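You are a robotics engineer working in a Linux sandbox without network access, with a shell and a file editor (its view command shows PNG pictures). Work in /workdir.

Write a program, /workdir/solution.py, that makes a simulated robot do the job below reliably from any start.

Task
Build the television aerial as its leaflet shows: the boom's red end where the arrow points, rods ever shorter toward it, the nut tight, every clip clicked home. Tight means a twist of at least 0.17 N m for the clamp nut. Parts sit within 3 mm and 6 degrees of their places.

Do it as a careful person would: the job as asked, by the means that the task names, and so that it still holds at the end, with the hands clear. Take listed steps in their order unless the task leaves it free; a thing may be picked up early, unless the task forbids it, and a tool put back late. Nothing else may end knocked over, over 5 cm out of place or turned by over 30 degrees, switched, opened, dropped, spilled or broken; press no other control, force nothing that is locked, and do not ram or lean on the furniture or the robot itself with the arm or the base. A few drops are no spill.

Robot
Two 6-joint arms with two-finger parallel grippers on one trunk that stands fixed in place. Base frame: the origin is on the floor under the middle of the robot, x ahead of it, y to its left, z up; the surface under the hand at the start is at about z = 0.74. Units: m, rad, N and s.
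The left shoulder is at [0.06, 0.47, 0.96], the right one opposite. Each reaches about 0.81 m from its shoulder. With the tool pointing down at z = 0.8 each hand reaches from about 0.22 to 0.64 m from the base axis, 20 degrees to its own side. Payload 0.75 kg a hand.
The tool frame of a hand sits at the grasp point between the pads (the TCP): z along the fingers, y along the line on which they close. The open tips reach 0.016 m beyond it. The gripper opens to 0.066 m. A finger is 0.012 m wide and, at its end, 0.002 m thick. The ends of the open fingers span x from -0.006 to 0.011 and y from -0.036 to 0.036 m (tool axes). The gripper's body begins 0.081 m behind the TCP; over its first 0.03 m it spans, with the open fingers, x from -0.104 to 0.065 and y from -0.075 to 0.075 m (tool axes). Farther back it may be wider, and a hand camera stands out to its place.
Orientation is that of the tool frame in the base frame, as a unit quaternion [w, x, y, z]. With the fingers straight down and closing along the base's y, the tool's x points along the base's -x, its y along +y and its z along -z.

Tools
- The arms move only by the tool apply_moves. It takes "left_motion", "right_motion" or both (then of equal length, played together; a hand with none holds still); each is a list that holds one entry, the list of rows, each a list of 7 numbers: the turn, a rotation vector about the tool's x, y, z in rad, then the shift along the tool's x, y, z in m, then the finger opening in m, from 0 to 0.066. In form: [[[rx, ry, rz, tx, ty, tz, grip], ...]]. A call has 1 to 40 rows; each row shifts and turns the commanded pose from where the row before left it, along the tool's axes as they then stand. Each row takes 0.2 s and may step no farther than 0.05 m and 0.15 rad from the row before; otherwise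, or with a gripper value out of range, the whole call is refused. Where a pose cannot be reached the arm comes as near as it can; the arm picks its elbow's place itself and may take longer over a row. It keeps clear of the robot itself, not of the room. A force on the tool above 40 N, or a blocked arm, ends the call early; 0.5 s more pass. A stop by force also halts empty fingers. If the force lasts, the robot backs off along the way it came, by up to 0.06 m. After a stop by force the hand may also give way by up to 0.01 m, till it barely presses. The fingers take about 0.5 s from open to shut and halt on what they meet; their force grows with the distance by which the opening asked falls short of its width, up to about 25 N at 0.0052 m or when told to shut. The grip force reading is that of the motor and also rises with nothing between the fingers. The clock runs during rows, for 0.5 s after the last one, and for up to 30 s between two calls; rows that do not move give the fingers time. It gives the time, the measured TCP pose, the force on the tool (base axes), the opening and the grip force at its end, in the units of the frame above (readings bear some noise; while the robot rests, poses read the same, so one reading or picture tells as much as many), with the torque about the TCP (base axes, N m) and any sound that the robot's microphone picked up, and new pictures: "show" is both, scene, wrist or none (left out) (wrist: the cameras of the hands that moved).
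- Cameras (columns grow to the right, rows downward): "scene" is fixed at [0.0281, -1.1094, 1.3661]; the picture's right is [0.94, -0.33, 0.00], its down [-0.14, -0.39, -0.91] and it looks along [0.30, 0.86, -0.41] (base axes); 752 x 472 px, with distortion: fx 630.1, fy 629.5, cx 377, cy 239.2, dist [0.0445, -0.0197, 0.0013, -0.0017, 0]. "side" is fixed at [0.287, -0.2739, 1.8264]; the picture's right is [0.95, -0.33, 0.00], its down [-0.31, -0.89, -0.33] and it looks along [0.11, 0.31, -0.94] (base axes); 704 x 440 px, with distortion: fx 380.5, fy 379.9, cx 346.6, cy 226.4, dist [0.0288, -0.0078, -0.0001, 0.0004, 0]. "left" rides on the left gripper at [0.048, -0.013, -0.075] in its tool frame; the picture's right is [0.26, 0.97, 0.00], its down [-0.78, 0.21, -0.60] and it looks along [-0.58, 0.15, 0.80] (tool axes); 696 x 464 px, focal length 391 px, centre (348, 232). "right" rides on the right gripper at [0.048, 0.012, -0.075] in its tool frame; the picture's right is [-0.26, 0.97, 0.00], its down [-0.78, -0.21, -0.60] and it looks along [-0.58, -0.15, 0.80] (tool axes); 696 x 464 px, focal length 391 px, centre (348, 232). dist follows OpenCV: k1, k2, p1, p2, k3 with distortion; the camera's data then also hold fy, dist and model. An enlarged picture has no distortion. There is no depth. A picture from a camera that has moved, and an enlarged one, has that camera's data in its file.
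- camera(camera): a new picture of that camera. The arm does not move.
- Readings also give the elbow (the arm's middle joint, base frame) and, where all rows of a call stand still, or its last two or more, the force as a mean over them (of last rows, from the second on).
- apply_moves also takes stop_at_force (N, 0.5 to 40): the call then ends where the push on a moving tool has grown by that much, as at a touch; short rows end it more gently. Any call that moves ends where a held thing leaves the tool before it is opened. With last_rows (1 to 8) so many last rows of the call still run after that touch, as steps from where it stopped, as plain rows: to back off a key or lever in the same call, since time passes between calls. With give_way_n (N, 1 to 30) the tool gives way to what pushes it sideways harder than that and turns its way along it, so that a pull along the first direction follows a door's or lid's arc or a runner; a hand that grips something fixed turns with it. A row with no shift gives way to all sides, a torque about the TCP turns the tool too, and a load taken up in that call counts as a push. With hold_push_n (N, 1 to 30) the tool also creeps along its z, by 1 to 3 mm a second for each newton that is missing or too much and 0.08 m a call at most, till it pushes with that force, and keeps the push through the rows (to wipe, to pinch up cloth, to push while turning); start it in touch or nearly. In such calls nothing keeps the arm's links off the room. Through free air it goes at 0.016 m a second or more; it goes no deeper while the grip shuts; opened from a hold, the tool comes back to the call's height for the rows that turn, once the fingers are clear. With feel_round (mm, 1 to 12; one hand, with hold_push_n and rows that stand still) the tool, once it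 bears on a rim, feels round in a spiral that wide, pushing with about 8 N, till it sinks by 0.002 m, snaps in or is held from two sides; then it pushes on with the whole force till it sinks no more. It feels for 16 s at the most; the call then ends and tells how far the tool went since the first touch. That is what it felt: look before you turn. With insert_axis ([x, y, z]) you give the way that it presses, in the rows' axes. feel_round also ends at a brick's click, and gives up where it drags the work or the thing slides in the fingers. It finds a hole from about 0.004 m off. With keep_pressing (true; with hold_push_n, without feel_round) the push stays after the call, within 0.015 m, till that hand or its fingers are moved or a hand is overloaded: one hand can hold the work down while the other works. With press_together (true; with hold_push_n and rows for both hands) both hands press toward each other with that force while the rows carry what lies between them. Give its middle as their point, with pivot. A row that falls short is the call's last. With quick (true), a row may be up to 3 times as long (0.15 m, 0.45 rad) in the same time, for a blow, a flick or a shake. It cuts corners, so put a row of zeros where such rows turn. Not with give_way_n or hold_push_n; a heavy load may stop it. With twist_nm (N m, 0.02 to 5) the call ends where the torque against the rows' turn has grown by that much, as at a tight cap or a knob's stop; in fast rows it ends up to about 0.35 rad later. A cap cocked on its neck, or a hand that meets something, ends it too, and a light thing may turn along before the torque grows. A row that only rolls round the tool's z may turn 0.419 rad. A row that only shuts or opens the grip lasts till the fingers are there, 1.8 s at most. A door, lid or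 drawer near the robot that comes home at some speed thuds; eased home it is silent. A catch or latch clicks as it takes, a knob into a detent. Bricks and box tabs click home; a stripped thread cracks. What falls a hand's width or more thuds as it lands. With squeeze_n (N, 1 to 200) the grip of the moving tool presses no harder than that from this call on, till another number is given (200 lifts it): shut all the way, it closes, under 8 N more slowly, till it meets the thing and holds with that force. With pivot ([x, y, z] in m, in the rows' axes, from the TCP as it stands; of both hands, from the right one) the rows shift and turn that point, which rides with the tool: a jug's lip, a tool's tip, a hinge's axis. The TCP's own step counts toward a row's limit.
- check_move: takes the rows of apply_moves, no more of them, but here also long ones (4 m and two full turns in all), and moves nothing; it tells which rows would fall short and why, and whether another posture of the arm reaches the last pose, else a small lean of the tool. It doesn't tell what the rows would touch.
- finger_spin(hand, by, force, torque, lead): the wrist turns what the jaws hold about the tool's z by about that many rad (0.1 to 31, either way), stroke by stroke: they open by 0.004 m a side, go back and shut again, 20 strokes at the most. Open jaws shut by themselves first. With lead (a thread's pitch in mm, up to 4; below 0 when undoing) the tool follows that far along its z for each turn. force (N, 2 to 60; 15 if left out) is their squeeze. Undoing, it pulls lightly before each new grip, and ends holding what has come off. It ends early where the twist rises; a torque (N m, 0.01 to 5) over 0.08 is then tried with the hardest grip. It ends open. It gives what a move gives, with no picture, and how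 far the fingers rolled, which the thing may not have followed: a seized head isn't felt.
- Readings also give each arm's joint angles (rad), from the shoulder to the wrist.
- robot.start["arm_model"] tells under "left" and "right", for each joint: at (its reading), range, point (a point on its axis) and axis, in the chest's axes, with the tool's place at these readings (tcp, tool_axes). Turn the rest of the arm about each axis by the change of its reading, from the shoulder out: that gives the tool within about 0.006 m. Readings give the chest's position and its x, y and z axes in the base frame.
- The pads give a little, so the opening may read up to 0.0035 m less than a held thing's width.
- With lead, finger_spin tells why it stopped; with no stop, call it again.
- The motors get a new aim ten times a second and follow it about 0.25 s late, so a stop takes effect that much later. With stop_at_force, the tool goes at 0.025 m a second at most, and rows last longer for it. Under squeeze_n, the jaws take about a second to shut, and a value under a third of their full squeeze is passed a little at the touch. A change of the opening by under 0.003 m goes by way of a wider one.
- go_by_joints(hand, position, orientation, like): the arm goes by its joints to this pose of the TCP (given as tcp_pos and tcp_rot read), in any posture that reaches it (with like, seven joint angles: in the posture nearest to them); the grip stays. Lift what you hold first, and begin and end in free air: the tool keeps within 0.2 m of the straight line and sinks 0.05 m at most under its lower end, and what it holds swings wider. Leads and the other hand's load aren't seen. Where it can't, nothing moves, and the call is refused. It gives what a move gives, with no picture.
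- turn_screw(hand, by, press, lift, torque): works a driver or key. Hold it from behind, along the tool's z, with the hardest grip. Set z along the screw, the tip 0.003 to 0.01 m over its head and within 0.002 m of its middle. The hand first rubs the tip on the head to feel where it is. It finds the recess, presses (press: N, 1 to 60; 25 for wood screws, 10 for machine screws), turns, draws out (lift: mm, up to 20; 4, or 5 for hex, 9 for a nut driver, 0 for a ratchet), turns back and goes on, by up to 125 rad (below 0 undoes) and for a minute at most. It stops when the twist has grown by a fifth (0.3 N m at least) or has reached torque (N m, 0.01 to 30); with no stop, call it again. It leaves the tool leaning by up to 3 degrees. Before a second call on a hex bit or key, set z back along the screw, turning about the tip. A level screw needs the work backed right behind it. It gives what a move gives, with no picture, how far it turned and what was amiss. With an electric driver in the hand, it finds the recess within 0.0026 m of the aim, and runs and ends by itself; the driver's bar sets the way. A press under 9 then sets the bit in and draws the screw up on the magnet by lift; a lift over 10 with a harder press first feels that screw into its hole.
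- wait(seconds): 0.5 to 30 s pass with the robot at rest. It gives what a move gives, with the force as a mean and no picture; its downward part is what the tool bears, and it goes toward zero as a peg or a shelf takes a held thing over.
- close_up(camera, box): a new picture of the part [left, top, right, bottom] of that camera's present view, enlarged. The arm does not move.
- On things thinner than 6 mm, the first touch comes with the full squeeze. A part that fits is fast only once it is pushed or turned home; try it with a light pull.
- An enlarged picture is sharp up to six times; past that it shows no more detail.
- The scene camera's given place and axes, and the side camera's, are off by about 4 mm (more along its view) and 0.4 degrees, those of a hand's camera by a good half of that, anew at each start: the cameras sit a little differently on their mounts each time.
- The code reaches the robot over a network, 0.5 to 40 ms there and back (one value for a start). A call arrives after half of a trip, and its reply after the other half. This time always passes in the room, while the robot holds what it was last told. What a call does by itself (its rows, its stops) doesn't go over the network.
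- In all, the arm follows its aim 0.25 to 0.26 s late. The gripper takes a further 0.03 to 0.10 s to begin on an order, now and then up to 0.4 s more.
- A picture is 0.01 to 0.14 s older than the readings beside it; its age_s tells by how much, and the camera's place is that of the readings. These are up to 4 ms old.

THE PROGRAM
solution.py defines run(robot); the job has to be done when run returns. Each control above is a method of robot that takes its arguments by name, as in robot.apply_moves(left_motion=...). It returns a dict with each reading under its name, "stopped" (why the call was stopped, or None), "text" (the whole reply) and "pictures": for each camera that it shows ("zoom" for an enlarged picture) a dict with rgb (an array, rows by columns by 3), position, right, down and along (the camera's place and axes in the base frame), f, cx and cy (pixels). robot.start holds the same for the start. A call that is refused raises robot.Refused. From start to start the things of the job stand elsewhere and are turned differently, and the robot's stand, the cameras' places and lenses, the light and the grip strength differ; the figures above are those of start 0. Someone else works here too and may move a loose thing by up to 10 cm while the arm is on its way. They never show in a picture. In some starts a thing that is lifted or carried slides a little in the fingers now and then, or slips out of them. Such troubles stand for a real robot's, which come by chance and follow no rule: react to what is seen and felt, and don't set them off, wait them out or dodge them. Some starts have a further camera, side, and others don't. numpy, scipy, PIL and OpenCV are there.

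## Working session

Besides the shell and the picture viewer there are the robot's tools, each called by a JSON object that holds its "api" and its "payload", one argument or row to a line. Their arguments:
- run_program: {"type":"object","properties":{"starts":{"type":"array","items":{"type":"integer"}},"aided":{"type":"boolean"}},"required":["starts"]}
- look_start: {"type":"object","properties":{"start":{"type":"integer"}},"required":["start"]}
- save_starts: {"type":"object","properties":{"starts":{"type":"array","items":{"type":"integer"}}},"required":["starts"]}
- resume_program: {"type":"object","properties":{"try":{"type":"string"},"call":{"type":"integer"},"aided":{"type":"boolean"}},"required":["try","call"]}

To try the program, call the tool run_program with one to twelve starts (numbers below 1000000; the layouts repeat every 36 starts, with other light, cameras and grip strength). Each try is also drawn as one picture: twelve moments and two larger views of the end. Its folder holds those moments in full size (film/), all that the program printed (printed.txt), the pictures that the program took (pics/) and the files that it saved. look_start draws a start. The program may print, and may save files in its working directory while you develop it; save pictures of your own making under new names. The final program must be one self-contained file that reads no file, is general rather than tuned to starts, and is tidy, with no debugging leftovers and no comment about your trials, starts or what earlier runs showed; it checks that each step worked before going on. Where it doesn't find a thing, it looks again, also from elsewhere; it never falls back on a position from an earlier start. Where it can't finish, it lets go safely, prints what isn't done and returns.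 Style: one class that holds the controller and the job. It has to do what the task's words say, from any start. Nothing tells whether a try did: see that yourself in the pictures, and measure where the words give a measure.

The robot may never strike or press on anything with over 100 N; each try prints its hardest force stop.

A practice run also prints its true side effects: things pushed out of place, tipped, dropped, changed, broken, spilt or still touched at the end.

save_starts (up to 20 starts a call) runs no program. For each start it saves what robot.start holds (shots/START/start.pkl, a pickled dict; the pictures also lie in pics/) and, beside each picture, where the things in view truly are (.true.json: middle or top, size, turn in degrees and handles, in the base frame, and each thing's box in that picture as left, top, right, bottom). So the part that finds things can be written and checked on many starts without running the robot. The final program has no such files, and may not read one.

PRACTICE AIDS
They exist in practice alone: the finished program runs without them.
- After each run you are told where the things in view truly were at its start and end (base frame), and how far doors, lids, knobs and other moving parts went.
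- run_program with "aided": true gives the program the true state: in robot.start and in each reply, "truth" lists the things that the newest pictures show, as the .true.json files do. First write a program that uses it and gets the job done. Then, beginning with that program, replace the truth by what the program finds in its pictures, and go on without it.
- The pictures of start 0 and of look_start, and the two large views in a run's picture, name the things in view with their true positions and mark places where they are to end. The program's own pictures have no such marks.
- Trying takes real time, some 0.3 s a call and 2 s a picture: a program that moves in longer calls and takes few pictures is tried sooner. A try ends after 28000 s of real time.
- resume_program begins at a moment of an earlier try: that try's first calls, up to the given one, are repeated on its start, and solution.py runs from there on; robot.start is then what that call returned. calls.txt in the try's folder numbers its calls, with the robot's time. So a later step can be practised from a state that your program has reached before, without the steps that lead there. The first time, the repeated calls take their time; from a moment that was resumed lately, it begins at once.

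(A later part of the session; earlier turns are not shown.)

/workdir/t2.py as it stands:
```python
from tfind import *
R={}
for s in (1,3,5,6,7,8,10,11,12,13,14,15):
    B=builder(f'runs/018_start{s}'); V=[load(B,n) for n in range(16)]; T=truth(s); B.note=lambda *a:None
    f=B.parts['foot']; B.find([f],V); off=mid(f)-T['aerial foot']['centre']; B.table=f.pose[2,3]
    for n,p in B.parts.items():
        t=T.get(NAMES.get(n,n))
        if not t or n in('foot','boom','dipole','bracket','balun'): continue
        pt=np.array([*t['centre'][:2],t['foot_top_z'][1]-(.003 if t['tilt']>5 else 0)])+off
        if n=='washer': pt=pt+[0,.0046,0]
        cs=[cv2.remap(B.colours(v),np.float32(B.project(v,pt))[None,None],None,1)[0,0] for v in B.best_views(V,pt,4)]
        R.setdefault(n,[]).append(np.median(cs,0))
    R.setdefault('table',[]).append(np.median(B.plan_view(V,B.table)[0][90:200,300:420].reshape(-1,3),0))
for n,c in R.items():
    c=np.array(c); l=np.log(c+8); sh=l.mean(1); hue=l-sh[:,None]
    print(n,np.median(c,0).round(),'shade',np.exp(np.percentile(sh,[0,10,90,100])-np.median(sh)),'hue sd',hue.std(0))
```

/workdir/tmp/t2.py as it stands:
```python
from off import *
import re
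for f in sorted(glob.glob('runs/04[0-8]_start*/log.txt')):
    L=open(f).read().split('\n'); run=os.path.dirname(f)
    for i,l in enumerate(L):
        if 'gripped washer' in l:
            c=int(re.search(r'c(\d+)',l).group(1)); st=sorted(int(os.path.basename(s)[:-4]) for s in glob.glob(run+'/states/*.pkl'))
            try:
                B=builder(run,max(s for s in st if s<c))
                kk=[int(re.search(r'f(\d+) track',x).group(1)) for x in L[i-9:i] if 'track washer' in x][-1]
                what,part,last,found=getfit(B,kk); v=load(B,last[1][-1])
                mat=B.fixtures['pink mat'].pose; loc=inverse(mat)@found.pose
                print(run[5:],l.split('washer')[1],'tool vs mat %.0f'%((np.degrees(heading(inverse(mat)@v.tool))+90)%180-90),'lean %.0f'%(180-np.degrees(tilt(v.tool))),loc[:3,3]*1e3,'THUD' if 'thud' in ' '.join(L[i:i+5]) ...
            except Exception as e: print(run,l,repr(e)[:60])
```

```bash
cd /workdir && cat src/00_head.py | sed -n 1,176p
```

```text
"""Builds the television aerial as its leaflet shows.

The arms calibrate themselves on a survey with the hand cameras. Each part is
then found by fitting a model of it to the pictures, gripped, measured again in
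the fingers, steered to its seat by sight, pressed home and checked.
"""
import re
from contextlib import contextmanager
from functools import partial
from types import SimpleNamespace as Record

import cv2
import numpy as np
from scipy.sparse import csr_matrix
from scipy.spatial.transform import Rotation

MM = 0.001
X, Y, Z = np.eye(3)


# ---------------------------------------------------------------- geometry

def turn(vector):
    """Rotation matrix of a rotation vector."""
    return cv2.Rodrigues(np.asarray(vector, float))[0]


def turn_vector(matrix):
    return Rotation.from_matrix(matrix[:3, :3]).as_rotvec()


def frame(position=(0, 0, 0), axes=np.eye(3)):
    pose = np.eye(4)
    pose[:3, :3], pose[:3, 3] = axes, position
    return pose


def inverse(pose):
    return frame(-pose[:3, :3].T @ pose[:3, 3], pose[:3, :3].T)


def apply(pose, points):
    return np.asarray(points) @ pose[:3, :3].T + pose[:3, 3]


def apply_each(poses, points):
    return points @ np.swapaxes(poses[..., :3, :3], -1, -2) + poses[..., None, :3, 3]


def shifted(pose, shift):
    return frame(pose[:3, 3] + shift, pose[:3, :3])


def nudged(pose, step):
    """The pose shifted by step[:3] and turned about its origin by step[3:]."""
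    return frame(pose[:3, 3] + step[:3], turn(step[3:]) @ pose[:3, :3])


def difference(goal, pose):
    """The step that nudges the pose to the goal."""
    return np.r_[goal[:3, 3] - pose[:3, 3], turn_vector(goal[:3, :3] @ pose[:3, :3].T)]


def unit(vectors):
    return vectors / np.maximum(np.linalg.norm(vectors, axis=-1, keepdims=True), 1e-12)


def weight_of(shift, angle):
    """The weight of a pose that is known to within these spreads, each one number or three."""
    return np.diag(np.r_[np.broadcast_to(shift, 3), np.broadcast_to(angle, 3)] ** -2.0)


def weight_at(weight, pivot, pose):
    """A weight that is given in the pivot's frame, restated for steps that nudge the pose."""
    back = pivot[:3, :3].T
    lever = np.cross(np.eye(3), pivot[:3, 3] - pose[:3, 3]).T
    change = np.block([[back, back @ lever], [np.zeros((3, 3)), back]])
    return change.T @ weight @ change


def heading(pose):
    return np.arctan2(pose[..., 1, 0] - pose[..., 0, 1], pose[..., 0, 0] + pose[..., 1, 1])


def tilt(pose):
    return np.arccos(np.clip(pose[..., 2, 2], -1, 1))


def upright(axis):
    """The turn that brings an axis upright."""
    across = np.cross(axis, Z) if axis[2] > -0.999 else Y
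    return unit(across) * np.arccos(np.clip(axis[2], -1, 1))


def lean_of(pose):
    """The turn that would bring the pose's steepest axis upright."""
    steepest = np.argmax(np.abs(pose[2, :3]))
    return upright(pose[:3, steepest] * np.sign(pose[2, steepest]))


def wrap(angle):
    return (angle + np.pi) % (2 * np.pi) - np.pi


# --------------------------------------------------------------- the robot

HANDS = ("left", "right")
OPEN = 0.066
DOWN = np.diag([-1.0, 1.0, -1.0])
UPPER_ARM = np.array([0.05955, 0.0, 0.3])
FOREARM, WRIST = 0.3, 0.19974
# The top front edge of the trunk that bears the arms.
TRUNK_EDGE = np.array([0.19, 0.0, 0.83])
# Near full stretch the friction of the joints reads as a great force, so the arm is kept short of it.
REACH = np.linalg.norm(UPPER_ARM) + FOREARM - 0.007
JOINT_SIGNS = {"left": np.array([-1, 1, 1, -1, 1, -1]), "right": np.ones(6)}
JOINT_LOW = np.array([-3.0, -1.75, 0.3, -1.5, 0.2, -2.98])
JOINT_HIGH = np.array([3.0, 1.21, 3.0, 1.5, 2.15, 2.98])
STIFFNESS = np.array([160.0, 265.0, 227.0, 55.0, 70.0, 10.4])
# Spread of the calibration: joint zeros, camera shift, camera turn, joint flex.
CALIBRATION_SPREAD = np.array([0.016, 0.012, 0.012, 0.05, 0.03, 0.05]
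                              + [0.0002] * 3 + [0.003] * 3 + [0.001, 0.002, 0.015, 0.015])
# How far a thing may seem shifted and turned in one view, as the arm is never quite where it reads.
VIEW_SLACK = np.array([0.0006] * 3 + [0.003] * 3)


def chain(joints):
    """The tool's pose from the shoulder, and a point and axis of every joint."""
    waist = turn(Z * joints[0])
    upper = waist @ turn(Y * joints[1])
    fore = upper @ turn(Y * joints[2])
    rolled = fore @ turn(Z * joints[3])
    tool = rolled @ turn(Y * joints[4]) @ turn(Z * joints[5])
    elbow = upper @ UPPER_ARM
    wrist = elbow + fore[:, 2] * FOREARM
    points = np.array([np.zeros(3), np.zeros(3), elbow, wrist, wrist, wrist])
    axes = np.array([Z, waist[:, 1], waist[:, 1], fore[:, 2], rolled[:, 1], tool[:, 2]])
    return frame(wrist + tool[:, 2] * WRIST, tool), points, axes


def jacobian(joints):
    tool, points, axes = chain(joints)
    return np.vstack([np.cross(axes, tool[:3, 3] - points).T, axes.T])


def gravity_load(joints):
    """Rough torque of the arm's own weight on each joint."""
    tool, points, axes = chain(joints)
    masses = ((0.65 * points[2], 0.8, 2), ((points[2] + points[3]) / 2, 0.75, 3),
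              (points[3] + 0.09 * tool[:3, 2], 0.85, 6))
    load = np.zeros(6)
    for centre, mass, count in masses:
        lever = centre - points[:count]
        load[:count] += 9.81 * mass * (lever[:, 0] * axes[:count, 1] - lever[:, 1] * axes[:count, 0])
    return load


def solve_joints(position, axes):
    """Elbow-up joint angles for tool poses from the shoulder, or as near as the arm gets."""
    wrist = position - axes[..., 2] * WRIST
    upper, offset = np.linalg.norm(UPPER_ARM), np.arctan2(UPPER_ARM[0], UPPER_ARM[2])
    distance = np.clip(np.linalg.norm(wrist, axis=-1), 0.05, REACH + 0.002)
    bend = np.arccos((distance ** 2 - upper ** 2 - FOREARM ** 2) / (2 * upper * FOREARM))
    waist = np.arctan2(wrist[..., 1], wrist[..., 0])
    shoulder = (np.arctan2(np.hypot(wrist[..., 0], wrist[..., 1]), wrist[..., 2]) - offset
                - np.arctan2(FOREARM * np.sin(bend), upper + FOREARM * np.cos(bend)))
    fore = Rotation.from_euler("ZY", np.stack([waist, shoulder + bend + offset], -1)).as_matrix()
    rest = np.swapaxes(fore, -1, -2) @ axes
    return np.stack([waist, shoulder, bend + offset, np.arctan2(rest[..., 1, 2], rest[..., 0, 2]),
                     tilt(rest), np.arctan2(rest[..., 2, 1], -rest[..., 2, 0])], -1)


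def dead_band(joints):
    """How far each motor's aim is from its joint while that turns backward, and forward."""
    load = abs(gravity_load(joints)[1])
    return np.array([[-2, -12 - 4.2 * load, -11, -2, -4, -2.5], [2, -0.8 * load, 0, 2, 2, 2]]) * 0.001
```

```bash
cd /workdir && cat src/55_fit.py && sed -n 1,156p src/05_shapes.py
```

```text
    # -------------------------------------------------- fitting shapes to views

    def outline(self, shape, pose, view, spacing):
        """Points on the edges of a shape that face the camera, so many pixels apart."""
        towards = apply(inverse(pose), view.camera[:3, 3]) - (shape.start + shape.end) / 2
        first, second = (shape.first * towards).sum(1) > 0, (shape.second * towards).sum(1) > 0
        rim = first != second
        shown = np.flatnonzero(rim | (first & second & ~shape.smooth))
        along, towards, corner = (shape.end - shape.start)[shown], towards[shown], shape.corner[shown]
        across = np.cross(along, towards) / (towards ** 2).sum(1, keepdims=True)
        lengths = np.linalg.norm(across, axis=1) * view.f
        ends = np.cumsum(lengths)
        marks = np.arange(spacing / 2, ends[-1], spacing)
        index = np.searchsorted(ends, marks)
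        across = unit(across) * np.where((across * corner).sum(1, keepdims=True) < 0, -1, 1)
        bulge = np.where(rim[shown, None], across, unit(corner)) - corner
        edge, share = shown[index], (ends[index] - marks) / lengths[index]
        points = shape.start[edge] + share[:, None] * along[index] + shape.rounding[edge] * bulge[index]
        world = apply(pose, points)
        pixels = self.project(view, world)
        normals = unit((across[index] @ pose[:3, :3].T @ view.camera[:3, :3])[:, :2])
        inside = np.all((pixels > 4) & (pixels < view.size - 5), axis=1)
        inside &= np.linalg.norm(world - view.camera[:3, 3], axis=1) > 0.045
        return pick(Record(edge=edge, share=share, points=points, world=world, pixels=pixels, normals=normals,
                           rim=rim[edge], flat=shape.flat[edge], paint=shape.paint[edge]), inside)

    def fingers(self, tool, width):
        """The shape and pose of both fingers."""
        return [(shape, tool @ frame(Y * side * width / 2)) for side, shape in FINGERS.items()]

    @staticmethod
    def hidden(view, points, bodies):
        """Which points these shapes, at their poses, hide from the camera."""
        eye, result = view.camera[:3, 3], np.zeros(len(points), bool)
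        rays = unit(points - eye)
        for shape, pose in bodies:
            close = ~result & (np.linalg.norm(np.cross(rays, apply(pose, shape.centre) - eye), axis=1) < shape.radius)
            if close.any():
                back = inverse(pose)
                result[close] = hides(shape, apply(back, points[close]), apply(back, eye))
        return result

    def free_mask(self, view):
        """The part of a picture that the fingers leave free."""
        if "free" not in view.cache:
            mask = np.full(view.size[::-1], 255, np.uint8)
            for shape, pose in self.fingers(view.tool, view.width):
                for corners in shape.corners:
                    hull = cv2.convexHull(np.int32(self.project(view, apply(pose, corners))))
                    cv2.fillConvexPoly(mask, hull, 0)
            view.cache["free"] = mask
        return view.cache["free"]

    def gain(self, view):
        """The factors that rid a picture of its colour cast and bring it to a standard exposure."""
        if "gain" not in view.cache:
            pixels = view.rgb[::4, ::4][self.free_mask(view)[::4, ::4] > 0] / view.arm.cast
            view.cache["gain"] = np.float32(np.clip(160 / np.percentile(pixels.mean(1), 70), 0.7, 1.3) / view.arm.cast)
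        return view.cache["gain"]

    def colours(self, view):
        return view.rgb * self.gain(view)

    def find_edges(self, view, outline, reach):
        """Across each point of an outline: where the picture has edges, and how well each suits."""
        steps = np.arange(-reach - 4, reach + 5)
        along = outline.normals[:, ::-1] * [1.3, -1.3]
        grid = np.float32(outline.pixels[:, None] + outline.normals[:, None] * steps[:, None])
        strips = [cv2.remap(view.rgb, grid + np.float32(along * side)[:, None], None, cv2.INTER_LINEAR,
                            borderMode=cv2.BORDER_REPLICATE) * self.gain(view) for side in (-1, 0, 1)]
        profile = sum(strips) / 3
        slope = np.sqrt(((profile[:, 2:] - profile[:, :-2]) ** 2).mean(2))
        skew = np.sqrt(((strips[2] - strips[0])[:, 4:-4] ** 2).mean(2))
        before, middle, after = slope[:, 2:-4], slope[:, 3:-3], slope[:, 4:-2]
        offsets = steps[4:-4] + (after - before) / np.maximum(2 * (2 * middle - before - after), 1e-3)
        contrast = np.maximum(middle - np.minimum(slope[:, :-6], slope[:, 6:]) - 0.5 * skew, 0) ** 2
        merit = contrast / (contrast + 0.5 * profile[:, 4:-4].mean(2) + 4) * ((middle > before) & (middle >= after))
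        like = likeness(profile, outline.paint[:, None])
        inner, outer = like[:, 2:-6], like[:, 6:-2]
        suits = np.where(outline.rim[:, None], inner, np.where(
            outline.flat[:, None], np.maximum(inner, outer), np.minimum(inner, outer)))
        return np.clip(offsets, -reach - 1, reach + 1), merit * suits

    def pixel_slopes(self, view, outline, origin):
        """How far each outline point moves across its edge as the pose is nudged."""
        local = (outline.world - view.camera[:3, 3]) @ view.camera[:3, :3]
        depth = -(outline.normals * local[:, :2]).sum(1) / local[:, 2]
        push = (np.c_[outline.normals, depth] * view.f / local[:, 2:]) @ view.camera[:3, :3].T
        return np.c_[push, np.cross(outline.world - origin, push)]

    def visible_outline(self, shape, pose, view, around, spacing=4):
        outline = self.outline(shape, pose, view, spacing)
        return pick(outline, ~self.hidden(view, outline.world, [(shape, pose), *around, *view.blockers]))

    def fit(self, shape, pose, views, weight, around=(), reaches=(9, 5, 3), slack=VIEW_SLACK):
        """The pose at which a shape's edges best meet those in the views; the weight is that of the first pose.

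        Each view may differ from the common pose by its slack, and show the shape a little swollen by glare."""
        prior, own, slack = pose, np.zeros((len(views), 7)), np.r_[slack, GLARE] ** 2
        for reach in reaches:
            evidence = []
            for index, view in enumerate(views):
                outline = self.visible_outline(shape, nudged(pose, own[index, :6]), view, around, max(reach * 0.6, 3))
                if len(outline.edge) > 2:
                    slopes = np.c_[self.pixel_slopes(view, outline, pose[:3, 3]), outline.rim]
                    offsets, merit = self.find_edges(view, outline, reach)
                    evidence.append((index, outline, slopes, offsets + slopes[:, :6] @ own[index, :6, None], merit))
            step, total = np.zeros(7), weight
            for share in (0.7, 0.55, 0.4, 0.3, 0.25):
                width, total, pull, each = max(share * reach, 0.8), weight, weight @ difference(prior, pose), []
                for index, outline, slopes, offsets, merit in evidence:
                    votes = merit * np.exp(-0.5 * ((offsets - (slopes @ (step + own[index]))[:, None]) / width) ** 2)
                    weighted = slopes.T * PAINT_TRUST[outline.paint] / (votes.sum(1) + 0.15) / (0.8 + width) ** 2
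                    stiffness, force = weighted * votes.sum(1) @ slopes, weighted @ (votes * offsets).sum(1)
                    soften = np.linalg.inv(np.eye(7) + stiffness * slack)
                    each.append((index, soften @ stiffness, soften @ force))
                    total, pull = total + each[-1][1][:6, :6], pull + each[-1][2][:6]
                step[:6] = np.linalg.solve(total, pull)
                for index, stiffness, force in each:
                    own[index] = slack * (force - stiffness @ step)
            pose = nudged(pose, step[:6])
        met, shown = np.zeros((2, len(views)))
        for index, outline, slopes, offsets, merit in evidence:
            best = (merit * np.exp(-0.5 * (offsets - (slopes @ (step + own[index]))[:, None]) ** 2)).max(1)
            worth = np.where(outline.rim | outline.flat, 1, 0.4) * np.sqrt(PAINT_TRUST[outline.paint])
            met[index], shown[index] = best @ worth, worth.sum()
        return Record(pose=pose, weight=total, seen=[nudged(pose, step[:6]) for step in own], met=met, shown=shown,
                      score=met.sum() / (shown.sum() + 8))


# ------------------------------------------------------------------ shapes

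# Each paint's colour at the standard exposure, its darkest shade, its darkest when facing up, and its lightest.
PAINTS = {
    "black": ((45, 45, 45), 0.1, 0.1, 1.7), "white": ((235, 235, 230), 0.42, 0.88, 1.4),
    "metal": ((190, 188, 186), 0.42, 0.8, 1.8), "rod": ((190, 190, 190), 0.42, 0.8, 1.8),
    "brown": ((120, 80, 56), 0.4, 0.7, 1.4), "red": ((200, 56, 52), 0.35, 0.7, 1.5),
    "orange": ((215, 118, 48), 0.4, 0.7, 1.5), "yellow": ((230, 205, 66), 0.4, 0.7, 1.4),
    "green": ((60, 144, 76), 0.35, 0.7, 1.5), "blue": ((56, 94, 172), 0.35, 0.7, 1.5),
    "purple": ((130, 76, 164), 0.35, 0.7, 1.5), "grey": ((141, 142, 144), 0.4, 0.7, 1.25),
    "board": ((45, 105, 55), 0.4, 0.5, 1.6), "copper": ((190, 100, 45), 0.3, 0.3, 1.6),
    "pink": ((195, 152, 154), 0.4, 0.75, 1.4), "cream": ((190, 187, 181), 0.4, 0.85, 1.3),
    "wood": ((198, 183, 150), 0.4, 0.7, 1.4),
}
PAINT_TABLE = np.float32([np.log([*np.add(colour, 8), *shades]) for colour, *shades in PAINTS.values()])
# Highlights on the polished rods pass for edges, so these count for less.
PAINT_TRUST = np.array([0.2 if paint == "rod" else 1 for paint in PAINTS])
GLARE = 0.4


def likeness(colours, paint, facing_up=False):
    """From 0 to 1, how well colours pass for a paint, given by its number."""
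    wanted = PAINT_TABLE[paint]
    red, green, blue = np.moveaxis(np.log(colours + 8) - wanted[..., :3], -1, 0)
    shade = (red + green + blue) / 3
    hue = ((red - shade) ** 2 + (green - shade) ** 2 + (blue - shade) ** 2) / (
        0.13 + 0.45 * wanted[..., :3].std(-1)) ** 2
    beyond = np.maximum(shade - wanted[..., 5], wanted[..., 3 + facing_up] - shade).clip(0) / (0.2 - 0.13 * facing_up)
    return 1 / (1 + (0.4 * (hue + beyond ** 2)) ** 2)


def pick(record, chosen):
    return Record(**{name: values[chosen] for name, values in vars(record).items()})


def cut(starts, ends, first, second, paint, rounding):
    """Edges in short pieces: the two ends, the normals of the two faces, rounding and paint."""
    counts = (np.linalg.norm(ends - starts, axis=1) / 0.012).astype(int) + 1
    rows = np.repeat(np.c_[starts, ends, first, second], counts, axis=0)
    step = np.repeat((ends - starts) / counts[:, None], counts, axis=0)
    rows[:, :3] += step * np.concatenate([np.arange(count) for count in counts])[:, None]
    rows[:, 3:6] = rows[:, :3] + step
    return np.c_[rows, np.full((len(rows), 2), [rounding * MM, list(PAINTS).index(paint)])]


def solid(lower, upper, paint, rounding=0.0):
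    """The convex solid between two polygons. Shapes are drawn up in mm."""
    lower, upper = np.multiply(lower, MM), np.multiply(upper, MM)
    count, after = len(lower), np.roll(np.arange(len(lower)), -1)
    anchors = np.vstack([(lower + upper + lower[after] + upper[after]) / 4, lower.mean(0), upper.mean(0)])
    normals = unit(np.vstack([np.cross(upper[after] - lower, upper - lower[after])]
                             + [np.cross(end, end[after]).sum(0) for end in (lower, upper)]))
    normals *= np.sign(((anchors - anchors[count:].mean(0)) * normals).sum(1, keepdims=True))
    sides = normals[:count]
    edges = cut(np.vstack([lower, upper, lower[after]]), np.vstack([lower[after], upper[after], upper[after]]),
                np.tile(sides, (3, 1)), np.vstack([np.repeat(normals[count:], count, 0), sides[after]]),
                paint, rounding)
    return Record(edges=edges, planes=np.c_[normals, (normals * anchors).sum(1)], rounding=rounding * MM,
                  corners=np.vstack([lower, upper]))


def prism(polygon, axis, span, paint, rounding=0.0):
    return solid(*(np.insert(np.asarray(polygon, float), axis, end, axis=1) for end in span), paint, rounding)


def both(span):
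    return (-span / 2, span / 2) if np.isscalar(span) else span


def block(x, y, z, paint, rounding=0.0):
    """A box; each side is a pair of bounds or a length about zero."""
    (x0, x1), (y0, y1) = both(x), both(y)
    return prism([(x0, y0), (x1, y0), (x1, y1), (x0, y1)], 2, both(z), paint, rounding)


def circle(diameter, centre=(0, 0), count=24):
    angles = np.arange(count) * 2 * np.pi / count
    radius = diameter / 2 * (1 + (np.pi / count) ** 2 / 4)
    return np.c_[np.cos(angles), np.sin(angles)] * radius + centre


def tube(start, end, diameter, paint):
    along = unit(np.subtract(end, start))
    across = unit(np.cross(along, X if abs(along[2]) > 0.9 else Z))
    ring = circle(diameter, count=12) @ [across, np.cross(along, across)]
    return solid(start + ring, end + ring, paint)


def mark(polygon, height, paint, facing=1):
    """A hole or a print on a level face."""
    corners = np.insert(np.asarray(polygon, float), 2, height, axis=1) * MM
    normals = np.tile(Z * facing, (len(corners), 1))
    return Record(edges=cut(corners, np.roll(corners, -1, 0), normals, normals, paint, 0), planes=None)


def moved(piece, pose):
    edges = piece.edges.copy()
    edges[:, :12] = (edges[:, :12].reshape(-1, 3) @ pose[:3, :3].T).reshape(-1, 12)
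    edges[:, :6] += np.tile(pose[:3, 3], 2)
    if piece.planes is None:
        return Record(edges=edges, planes=None)
    normals = piece.planes[:, :3] @ pose[:3, :3].T
    return Record(edges=edges, planes=np.c_[normals, piece.planes[:, 3] + normals @ pose[:3, 3]],
                  rounding=piece.rounding, corners=apply(pose, piece.corners))


def shape_of(*pieces):
    """Joins solids and marks into a shape that can be drawn, looked past and bumped into."""
    solids = [piece for piece in pieces if piece.planes is not None]
    edges = np.vstack([piece.edges for piece in pieces])
    start, end, first, second = np.split(edges[:, :12], 4, axis=1)
    bend = (first * second).sum(1)
    skin = np.vstack([start, (2 * start + end) / 3, (start + 2 * end) / 3, end])
    low, high = skin.min(0), skin.max(0)
    centre = (low + high) / 2
    skin = skin[np.argsort(-np.linalg.norm(skin - centre, axis=1))]
    skin = skin[np.unique(np.round(skin / 0.003), axis=0, return_index=True)[1]]
    return Record(
        start=start, end=end, first=first, second=second, rounding=edges[:, 12:13],
        paint=edges[:, 13].astype(int), flat=bend > 0.9999, smooth=(bend > 0.8) & (bend <= 0.9999),
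        corner=(first + second) / (1 + bend[:, None]), skin=skin, centre=centre,
        low=low, high=high, radius=np.linalg.norm(skin - centre, axis=1).max(),
        planes=np.vstack([piece.planes for piece in solids]), corners=[piece.corners for piece in solids],
        give=np.concatenate([[0.0002 + piece.rounding / 2] * len(piece.planes) for piece in solids]),
        groups=np.cumsum([0] + [len(piece.planes) for piece in solids[:-1]]))


def clearance(shape, points):
    """How far each point is outside the shape; below zero, inside."""
    heights = points @ shape.planes[:, :3].T - shape.planes[:, 3]
    return np.maximum.reduceat(heights, shape.groups, axis=-1).min(-1)


def gap_between(first, second, limit=0.03):
    """The least distance between two shapes at their poses, up to a limit."""
    gap = limit
    for (shape, pose), (other, other_pose) in ((first, second), (second, first)):
        points = apply(inverse(pose) @ other_pose, other.skin)
        points = points[np.all((points > shape.low - gap) & (points < shape.high + gap), axis=1)]
        if len(points):
            gap = min(gap, clearance(shape, points).min())
    return gap


def hides(shape, points, eye):
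    """Which points the shape hides from the eye."""
    normals = shape.planes[:, :3].T.astype(np.float32)
    offsets = (shape.planes[:, 3] - shape.give).astype(np.float32)
    near = points.astype(np.float32) @ normals - offsets
    rise = eye.astype(np.float32) @ normals - offsets - near
    share = -near / np.where(rise == 0, 1e-9, rise)
    enter = np.maximum.reduceat(np.where(rise < 0, share, 0), shape.groups, axis=1)
    leave = np.minimum.reduceat(np.where(rise >= 0, share, 1), shape.groups, axis=1)
    return (enter < leave).any(1)
```

```bash
cd /workdir && export OMP_NUM_THREADS=1 && sed -i 's/(np.degrees(heading(inverse(mat)@v.tool))+90)%180-90/(np.degrees(np.arctan2(*(inverse(mat)@v.tool)[1::-1,1])))%180-90/' tmp/t2.py && python3 tmp/t2.py; grep -A4 "gripped washer" runs/045_start5/log.txt runs/046_start50/log.txt | cut -c1-170
```

```text
044_start10  10.4 12 25.9 tool vs mat 10 lean 0 [-125.08    0.24   15.64] 
044_start11  11 12 27.9 tool vs mat 0 lean 0 [-123.19    0.38   17.58] 
044_start12  10.8 12 22.6 tool vs mat 9 lean 0 [-122.54    0.86   17.04] 
044_start14  10.6 12 29.2 tool vs mat 10 lean 7 [-123.58    0.22   16.23] 
044_start4  10.8 12 33.6 tool vs mat -1 lean 0 [-123.48   -0.26   15.79] 
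044_start7  10.6 12 33.3 tool vs mat 10 lean 8 [-123.8     0.37   15.8 ] 
044_start8  10.6 12 28.8 tool vs mat -11 lean 0 [-122.66    0.62   15.3 ] 
044_start9  10.6 12 33 tool vs mat 11 lean 0 [-124.29    0.32   16.46] 
045_start15  10.7 12 33.1 tool vs mat -2 lean 0 [-123.52    0.19   16.24] 
045_start16  10.6 12 32.2 tool vs mat 10 lean 0 [-124.13    0.05   16.29] 
045_start18  10.8 12 20.8 tool vs mat 11 lean 0 [-123.95   -0.06   15.17] 
045_start19  10.7 12 27.8 tool vs mat 1 lean 0 [-123.51    0.     17.61] 
045_start40  10.6 12 32.9 tool vs mat 9 lean 0 [-123.3    -0.59   15.62] 
045_start5  15 12 33.1 tool vs mat 30 lean 0 [-123.01    0.12   16.78] 
045_start6  10.6 12 32.8 tool vs mat -0 lean 0 [-124.71    0.07   16.43] 
045_start8  10.9 12 29.1 tool vs mat -0 lean 0 [-121.34    1.14   14.68] 
046_start10  11 12 26.2 tool vs mat 0 lean 0 [-124.13   -0.82   16.66] 
046_start40  10.8 12 32.7 tool vs mat 0 lean 0 [-123.78   -0.07   15.19] 
046_start43  10.7 12 29.5 tool vs mat 10 lean 8 [-123.83   -0.34   15.35] 
046_start45  10.8 12 28.9 tool vs mat 1 lean 0 [-124.01   -0.07   14.91] 
046_start47  10.8 12 32.9 tool vs mat -0 lean 0 [-123.81    0.43   16.84] 
046_start48  10.9 12 33.2 tool vs mat 9 lean 0 [-123.76    0.3    16.24] 
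046_start50  11.8 12 24.4 tool vs mat 18 lean 7 [-123.73   -0.08   17.37] 
046_start6  10.6 12 32.6 tool vs mat -1 lean 0 [-123.71    0.06   16.55] 
048_start36  10.8 12 33.4 tool vs mat -0 lean 0 [-124.36   -0.58   16.39] 
048_start37  10.7 12 33.1 tool vs mat 1 lean 0 [-124.19    0.12   15.53] 
048_start38  10.9 12 32.8 tool vs mat 9 lean 0 [-123.63    0.06   17.06] 
048_start39  10.7 12 33 tool vs mat 10 lean 0 [-123.62    0.03   16.37] 
048_start41  12.2 12 22.2 tool vs mat 19 lean 0 [-123.31   -0.1    16.33] THUD
048_start41  10.2 12 21.5 tool vs mat -10 lean 0 [-84.63 254.44   0.65] 
048_start49  10.6 12 32.9 tool vs mat 10 lean 0 [-123.27   -0.83   14.48] 
048_start51  10.8 12 32 tool vs mat -1 lean 0 [-124.31   -0.34   17.66] 
048_start53  10.9 12 33 tool vs mat 13 lean 0 [-124.23   -0.34   15.22] 
runs/045_start5/log.txt:[301.4 c129] gripped washer 15 12 33.1
runs/045_start5/log.txt-[301.4 c129]    off [ -0.1  -0.7   0.4   1.1  -0.5 -30.8]
runs/045_start5/log.txt-[303.0 c130]  f75 hold washer v [69] 0.55 of 67 [ 0.2  0.3  0.4 -0.5  0.3  0.3]
runs/045_start5/log.txt-[307.6 c132]  f76 hold washer v [70] 0.62 of 67 [-0.1 -0.1 -0.1  0.4 -1.6 -0.1]
runs/045_start5/log.txt-[307.6 c132]  f77 track foot v [70] 0.65 of 532 [ 0.2  0.1 -2.5 -2.3 -0.3  1.8]
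--
runs/046_start50/log.txt:[355.0 c152] gripped washer 11.8 12 24.4
runs/046_start50/log.txt-[355.0 c152]    off [  0.8  -0.2   1.3   2.7   2.1 -11.8]
runs/046_start50/log.txt-[356.6 c153]  f90 hold washer v [85] 0.68 of 75 [-0.3  0.1 -0.   0.7 -7.  -0. ]
runs/046_start50/log.txt-[361.0 c155]  f91 hold washer v [86] 0.55 of 75 [ 0.  -0.  -0.1  0.5 -2.5  0.1]
runs/046_start50/log.txt-[361.0 c155]  f92 track foot v [86] 0.71 of 618 [-0.9 -0.2 -0.5 -2.8  0.7  2.1]
```

```bash
cd /workdir && cat ed.py && grep -n -i "bracket\|TROUBLE\|ROBOT\|shift\|DONE" runs/048_start53/log.txt | cut -c1-170 | head -70
```

```text
def sub(f,a,b,n=1):
    f='/workdir/src/'+f if '/' not in f else f
    import glob; f=glob.glob(f+'*')[0] if not f.endswith('.py') else f
    s=open(f).read(); assert s.count(a)>=1,(f,a); open(f,'w').write(s.replace(a,b) if n==0 else s.replace(a,b,n))
def between(f,a,b,new):
    import glob; f=glob.glob('/workdir/src/'+f+'*')[0]; s=open(f).read(); i=s.index(a); j=s.index(b,i) if b else len(s)
    open(f,'w').write(s[:i]+new+s[j:])
10:[40.2 c15]  f6 find bracket v [17, 4] 0.52 of 131 [0.]
28:[40.2 c15] shift nut right 0.72 [ 298.4 -153.7  740.4] -153
39:[99.8 c29] shift foot left 6.57 [435.  -90.  740.4] 90
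66:[153.2 c54]    ROBOT ['heard: snap']
69:[158.2 c58] DONE knob
101:[187.1 c82] DONE boom
146:[224.9 c115] DONE washer
169:[248.9 c132] DONE nut
199:[459.1 c198]    ROBOT ['stopped in row 4 (right hand): the torque grew by the amount asked; the commanded pose is now the measured one']
207:[493.1 c231] shift red director left 1.16 [332.2  -5.4 748.4] -3.38
271:[580.3 c288]    ROBOT ['heard: snap']
274:[585.2 c292] DONE red director
276:[585.2 c292] shift brown director left 2.27 [330.7 -30.4 748.4] -3.38
312:[651.9 c327]    ROBOT ['heard: snap']
315:[656.8 c331] DONE brown director
317:[656.8 c331] shift orange director left 1.47 [333.6  19.6 748.4] -3.38
353:[718.0 c366]    ROBOT ['heard: snap']
356:[723.0 c370] DONE orange director
377:[748.4 c385]    ROBOT ['heard: snap']
380:[752.8 c389] DONE yellow director
406:[775.9 c406]    ROBOT ['heard: snap']
409:[780.4 c410] DONE green director
432:[804.6 c426]    ROBOT ['heard: snap']
435:[809.6 c430] DONE blue director
454:[839.1 c443]    ROBOT ['heard: snap']
457:[843.9 c447] DONE purple director
476:[866.6 c460]    ROBOT ['heard: snap']
479:[871.4 c464] DONE grey director
500:[899.2 c479]    ROBOT ['heard: snap']
503:[904.1 c483] DONE dipole
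526:[930.0 c500] DONE balun
551:[955.4 c517]    ROBOT ['heard: snap']
554:[959.7 c521] DONE cover
556:[959.7 c521] seat bracket right 1.15 [  0.2 -12.2 -99.3]
557:[968.4 c522]  f293 track bracket v [202] 0.07 of 375 [  -4.5    6.9    0.6   -2.8    1.2 -122.5]
558:[968.4 c522]  f294 track bracket v [202] 0.08 of 331 [   0.2    7.5   -0.    37.1   12.7 -119.1]
559:[968.4 c522] TROUBLE the bracket is not where it was
561:[983.9 c527]  f295 find bracket v [204, 207] 0.54 of 260 [0.]
562:[983.9 c527] TROUBLE no arm can get at the bracket
564:[1056.2 c548]  f296 find bracket v [228, 232] 0.41 of 50 [0.]
565:[1056.2 c548] TROUBLE no arm can get at the bracket
567:[1137.0 c570]  f297 find bracket v [261, 265] 0.45 of 53 [0.]
568:[1137.0 c570] TROUBLE no arm can get at the bracket
570:[1218.7 c592]  f298 find bracket v [294, 290] 0.44 of 188 [0.]
571:[1218.7 c592] TROUBLE no arm can get at the bracket
573:[1247.1 c598]  f299 find bracket v [308, 311] 0.46 of 197 [0.]
574:[1247.1 c598] TROUBLE no arm can get at the bracket
576:[1269.0 c603]  f300 find bracket v [313, 316] 0.45 of 195 [0.]
577:[1269.0 c603] TROUBLE no arm can get at the bracket
579:[1401.3 c640]  f301 find bracket v [367, 361] 0.51 of 196 [0.]
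580:[1401.3 c640] TROUBLE no arm can get at the bracket
582:[1484.9 c662]  f302 find bracket v [398, 402] 0.43 of 46 [0.]
583:[1484.9 c662] TROUBLE no arm can get at the bracket
585:[1565.5 c684]  f303 find bracket v [431, 435] 0.44 of 44 [0.]
586:[1565.5 c684] TROUBLE no arm can get at the bracket
```

```bash
cd /workdir && cat src/57_find.py
```

```text
    # ---------------------------------------------------------- finding parts

    def plan_view(self, views, height):
        """The views merged into one picture of the bench from above, sharp at this height, and one of their edges."""
        total, count = np.zeros((*BENCH.shape[:2], 4), np.float32), np.zeros(BENCH.shape[:2], np.float32)
        for view in views:
            pixels = np.float32(self.project(view, BENCH + Z * height))
            inside = cv2.erode(self.free_mask(view), np.ones((7, 7)), borderValue=0)
            weight = cv2.remap(cv2.blur(inside, (15, 15)) * (inside > 0), pixels, None, cv2.INTER_LINEAR) / 255
            weight = np.float32(weight / ((BENCH + Z * height - view.camera[:3, 3]) ** 2).sum(2) ** 2)
            layers = np.dstack([self.colours(view), cv2.blur(self.edges(view).max(0), (3, 3))])
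            total += weight[..., None] * cv2.remap(layers, pixels, None, cv2.INTER_LINEAR)
            count += weight
        total /= np.maximum(count, 1e-3)[..., None]
        edges = total[..., 3] / 255
        return Record(picture=total[..., :3].copy(), edges=edges, known=count > 1, threaded=self.threaded(edges))

    @staticmethod
    def threaded(edges):
        """How much each place looks like a plain block with a rod coming out on both sides."""
        def along(first, last, aside=0):
            kernel = np.zeros((53, 53), np.float32)
            cv2.line(kernel, *(np.int32(26.5 + axes @ [length, aside]) for length in (first, last)), 1)
            return cv2.filter2D(edges, -1, kernel / kernel.sum())

        best = np.zeros_like(edges)
        for angle in np.linspace(0, np.pi, 30, endpoint=False):
            axes = turn(Z * angle)[:2, :2]
            around = np.maximum(along(-3, 3), (along(-24, 24, 6) + along(-24, 24, -6)) / 2)
            best = np.maximum(best, np.minimum(along(8, 24), along(-8, -24)) - around)
        return best

    @staticmethod
    def spots(mark, plans, allowed):
        """Places where the paint of a landmark stands out, the most striking first."""
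        size, best = mark.size / CELL, np.zeros(BENCH.shape[:2], np.float32)
        for plan in plans:
            like = likeness(plan.picture, mark.paint, True) * plan.known
            blurred = cv2.GaussianBlur(np.log(plan.picture + 20), None, size / 3)
            xx, yy, xy = (cv2.Sobel(blurred, -1, *order) * size ** 2 / 4 for order in ((2, 0), (0, 2), (1, 1)))
            blob = np.sqrt(np.maximum((xx * yy - xy ** 2).sum(2), 0)).clip(0, 0.6)
            inner, outer = (cv2.GaussianBlur(like, None, size * share) for share in (0.3, 0.9))
            striking = np.maximum(inner - outer, 0) + inner * blob
            if mark.on_rod:
                striking = striking / 4 + inner * cv2.GaussianBlur(plan.threaded, None, 1) * 4
            best = np.maximum(best, striking)
        best *= allowed
        peaks = np.argwhere((best == cv2.dilate(best, np.ones((9, 9)))) & (best > 0.05))
        return BENCH[tuple(peaks[np.argsort(-best[tuple(peaks.T)])].T)]

    def edges(self, view):
        """For each of eight directions, how much each pixel is on an edge that faces that way."""
        if "edges" not in view.cache:
            image = cv2.GaussianBlur(self.colours(view), None, 0.7)
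            across, down = (cv2.Sobel(image, -1, *order) / 4 for order in ((1, 0), (0, 1)))
            a, b, c = ((first * second).mean(2) for first, second in ((across, across), (down, down), (across, down)))
            strength = np.hypot(a - b, 2 * c)
            merit = strength / (strength + image.mean(2) + 20)
            angle = np.arctan2(2 * c, a - b)
            view.cache["edges"] = np.uint8([255 * merit * np.maximum(np.cos(angle - step * np.pi / 4), 0) ** 2
                                            for step in range(8)])
        return view.cache["edges"]

    def edge_maps(self, view, paint):
        """For each direction, how near each pixel is to an edge of this paint."""
        if paint not in view.cache:
            like = cv2.dilate(likeness(self.colours(view), paint), np.ones((3, 3)))
            maps = [cv2.blur(cv2.dilate(np.uint8(edges * like), np.ones((3, 3))), (3, 3)) for edges in self.edges(view)]
            view.cache[paint] = np.where(self.free_mask(view), maps, BLANK).astype(np.uint8)
        return view.cache[paint]

    def scan(self, shape, poses, shifts, views):
        """How well the silhouette of a shape meets edges, at each of these poses with each of these shifts."""
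        along = shape.end - shape.start
        lengths = np.linalg.norm(along, axis=1) * np.sqrt(PAINT_TRUST[shape.paint])
        edges = np.flatnonzero(lengths > 0.0012)
        middles, scores = (shape.start + shape.end)[edges] / 2, np.zeros((len(poses), len(shifts)))
        axes, places = poses[:, :3, :3], poses[:, :3, 3]
        for view in views:
            eyes = np.einsum("nji,nj->ni", axes, view.camera[:3, 3] - places)
            first, second = (eyes @ normals[edges].T > (normals[edges] * middles).sum(1)
                             for normals in (shape.first, shape.second))
            which, edge = np.nonzero((first != second) | (first & shape.flat[edges]))
            points = np.einsum("nij,nj->ni", axes[which], middles[edge]) + places[which]
            pixels = self.project(view, points)
            run = self.project(view, points + np.einsum("nij,nj->ni", axes[which], along[edges[edge]]) * 0.1) - pixels
            weights = np.linalg.norm(run, axis=1) * 10 * np.sqrt(PAINT_TRUST[shape.paint[edges[edge]]])
            direction = np.round(np.arctan2(run[:, 0], -run[:, 1]) * 8 / np.pi).astype(int) % 8
            middle = np.median(points, axis=0)
            offsets = np.round(self.project(view, middle + shifts) - self.project(view, middle)).astype(int)
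            inside = np.all((pixels + offsets.min(0) > 0) & (pixels + offsets.max(0) < view.size - 1), axis=1)
            width, height = view.size
            index = (direction * height + np.round(pixels[:, 1]).astype(int)) * width + np.round(pixels[:, 0]).astype(int)
            for paint in np.unique(shape.paint):
                chosen = np.flatnonzero(inside & (shape.paint[edges[edge]] == paint))
                values = self.edge_maps(view, paint).ravel()[index[chosen, None] + offsets @ [1, width]]
                totals = csr_matrix((weights[chosen], (which[chosen], np.arange(len(chosen)))), (len(poses), len(chosen)))
                scores += totals @ (values - np.float32(BLANK))
        return scores / 255

    def best_views(self, views, point, count=4):
        """The views that show a point most clearly."""
        def worth(view):
            around = self.project(view, point + 0.015 * np.array([X, Y, -X, -Y, 0 * Z]))
            free = cv2.remap(self.free_mask(view), np.float32(around)[None], None, cv2.INTER_NEAREST).mean() / 255
            return free ** 2 / np.linalg.norm(point - view.camera[:3, 3]) * (free > 0.5)

        return [view for view in sorted(views, key=worth, reverse=True)[:count] if worth(view)]

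    def guesses(self, part, shape, spot, scene):
        """The likeliest poses of a part with its landmark near a spot, for each way that it can lie, with scores."""
        step = min(0.005 / np.linalg.norm(shape.skin[:, :2] - part.landmark.point[:2], axis=1).max(), 0.2)
        reach = np.arange(-part.landmark.reach, part.landmark.reach + 0.001, 0.0025)
        shifts = np.array([(x, y, z) for x in reach for y in reach for z in scene.floors])
        views, found = self.best_views(scene.views, spot + Z * (self.table + 0.015), 3), []
        for up in (up for up in (Z, *part.sides, *part.slants) if up[2] >= 0 or part.lost):
            resting, poses = turn(upright(up)), []
            level = self.table - (shape.skin @ resting[2]).min()
            span = 2 * np.pi / len(part.turns) if abs(up[2]) == 1 else 2 * np.pi
            for angle in np.linspace(0, span, int(span / step) + 1, endpoint=False):
                axes = turn(Z * angle) @ resting
                poses.append(frame((spot - axes @ part.landmark.point) * [1, 1, 0] + Z * level, axes))
            scores = self.scan(shape, np.array(poses), shifts, views)
            found += self.distinct([(row.max(), shifted(pose, shifts[row.argmax()]))
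                                    for pose, row in zip(poses, scores)], 2)
        return found

    @staticmethod
    def distinct(guesses, count):
        """The best few of these scored poses that differ from each other."""
        found = []
        for score, pose in sorted(guesses, key=lambda guess: -guess[0]):
            if all(np.linalg.norm(difference(pose, other) / np.repeat([0.008, 0.3], 3)) > 1 for _, other in found):
                found.append((score, pose))
                if len(found) == count:
                    break
        return found

    @staticmethod
    def lying_weight(part, pose, shift, lean, yaw):
        """The weight of the pose of a part that lies on the bench. The boom lies flat on its long faces."""
        weight = weight_of(shift, [lean, lean, yaw])
        weight[3:, 3:] += (part.name == "boom") * np.outer(pose[:3, 0], pose[:3, 0]) / 0.005 ** 2
        return weight

    def refine(self, part, shape, pose, views):
        """Fits a guess, lying level or aslant, and says how much of the pictures that explains."""
        around, results = self.bodies(*self.family(part)), []
        views = views if shape.radius > 0.1 else self.best_views(views, apply(pose, shape.centre), 5)
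        for lean, reaches in ((0.15, (8, 6, 4, 3)), (0.004, (6, 4, 3)))[:1 + (np.linalg.norm(lean_of(pose)) < 0.01)]:
            found = self.fit(shape, pose, views, self.lying_weight(part, pose, 0.004, lean, 0.15), around, reaches)
            found.merit = (1.1 if lean < 0.1 else 1) * (found.met.sum() - 0.2 * found.shown.sum())
            results.append(found)
        return max(results, key=lambda found: found.merit)

    def scene_of(self, views, floors=FLOORS):
        """Views, the heights at which things may lie in them, and their plan views at such heights."""
        plans = [self.plan_view(views, self.table + floor + 0.009) for floor in floors]
        return Record(views=views, floors=floors, plans=plans)

    def has_its_colour(self, part, pose, views):
        """Whether the block of a rod has its own colour, rather than that of another rod."""
        point = apply(pose, part.landmark.point)
        paints = [other.landmark.paint for other in self.parts.values() if other.landmark.on_rod]
        patches = [cv2.getRectSubPix(view.rgb, (5, 5), self.project(view, point).tolist()) * self.gain(view)
                   for view in self.best_views(views, point)]
        votes = likeness(np.reshape(patches, (-1, 1, 3)), paints).sum(0)
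        return paints[votes.argmax()] == part.landmark.paint

    def right_way_up(self, part, pose):
        """The boom looks the same upside down. On its side, it has tumbled off its cradle with its top ahead."""
        if part.name != "boom" or tilt(pose) < 0.8:
            return pose
        lay_on_side = part.pose is not None and tilt(part.pose) > 0.8
        ahead = part.pose[:3, 2] if lay_on_side else (pose - self.fixtures["cradle"].pose)[:3, 3]
        return pose if pose[:3, 2] @ ahead > 0 else pose @ frame(Z * part.shape.high[2], turn(X * np.pi))

    def find(self, part, scene, allowed, seeds=(), effort=1):
        """Looks for a part in the allowed cells and at the seeds, notes its pose and says whether it is there."""
        shape, allowed = self.whole_shape(part), np.uint8(allowed)
        for view in scene.views:
            view.cache = {key: kept for key, kept in view.cache.items() if isinstance(key, str) or key in shape.paint}
        for other in self.parts.values():
            if other.pose is not None and other.name not in [member.name for member in self.family(part)]:
                points = apply(other.pose, other.shape.skin)
                is_floor = other.base is None and PLATE in scene.floors
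                allowed[cells_of(points[points[:, 2] > self.table + PLATE + 0.005] if is_floor else points)] = 0
        for mirage in part.mirages:
            allowed[np.linalg.norm((BENCH - mirage)[..., :2], axis=2) < 0.02] = 0
        spots = self.spots(part.landmark, scene.plans, cv2.erode(allowed, np.ones((3, 3))))
        guesses = [guess for spot in (*seeds, *spots[:part.landmark.tries * effort])
                   for guess in self.guesses(part, shape, spot * [1, 1, 0], scene)
                   if not part.landmark.on_rod or self.has_its_colour(part, guess[1], scene.views)]
        guesses = self.distinct(guesses, 8 + 4 * effort)
        results = [self.refine(part, shape, pose, scene.views) for score, pose in guesses if score > 0.4 * guesses[0][0]]
        self.found = (spots, guesses, results)  #DEV
        others = [apply(pose, other.centre) for other, pose in self.bodies(*self.family(part), *self.fixtures.values())]
        best = max((found for found in results if found.score > part.landmark.score and all(
            np.linalg.norm(apply(found.pose, part.shape.centre) - centre) > 0.01 for centre in others)),
            key=lambda found: found.merit, default=None)
        if best:
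            self.note('find', part, best, np.zeros(1))  #DEV
            self.put(part, self.right_way_up(part, best.pose))
            part.lost = False
        return best is not None

    def find_fixture(self, fixture, scene):
        """Finds a board by its paint and its outline."""
        plan, shape, guesses = scene.plans[0], fixture.shape, []
        logs = np.log(plan.picture + 8) - PAINT_TABLE[shape.paint[0], :3]
        like = np.exp(-(logs.mean(2) / 0.35) ** 2 - (logs.std(2) / 0.05) ** 2) * plan.known
        for angle in np.radians(np.arange(-20, 20.5)):
            inside, outline = np.zeros((2, 201, 201), np.float32)
            corners = shape.high * [(1, 1, 0), (-1, 1, 0), (-1, -1, 0), (1, -1, 0)] @ turn(Z * angle).T
            corners = np.int32(corners[:, 1::-1] / CELL + 100.5)
            cv2.fillConvexPoly(inside, corners, 1)
            cv2.polylines(outline, [corners], True, 1, 2)
            response = (cv2.filter2D(like, -1, inside) * cv2.filter2D(plan.edges.clip(0, 0.3), -1, outline)
                        * (BENCH[..., 0] < 0.6))
            place = BENCH[np.unravel_index(response.argmax(), response.shape)]
            guesses.append((response.max(), frame(place + Z * self.table, turn(Z * angle))))
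        found = self.fit(shape, max(guesses, key=lambda guess: guess[0])[1], scene.views,
                         weight_of([0.006, 0.006, 0.002], [0.004, 0.004, 0.03]), self.bodies(fixture), (12, 8, 5, 3))
        self.note('fixture', fixture, found, np.zeros(1))  #DEV
        self.found = found  #DEV
        if found.score > 0.35:
            fixture.pose = frame([*found.pose[:2, 3], self.table], turn(Z * heading(found.pose)))
```

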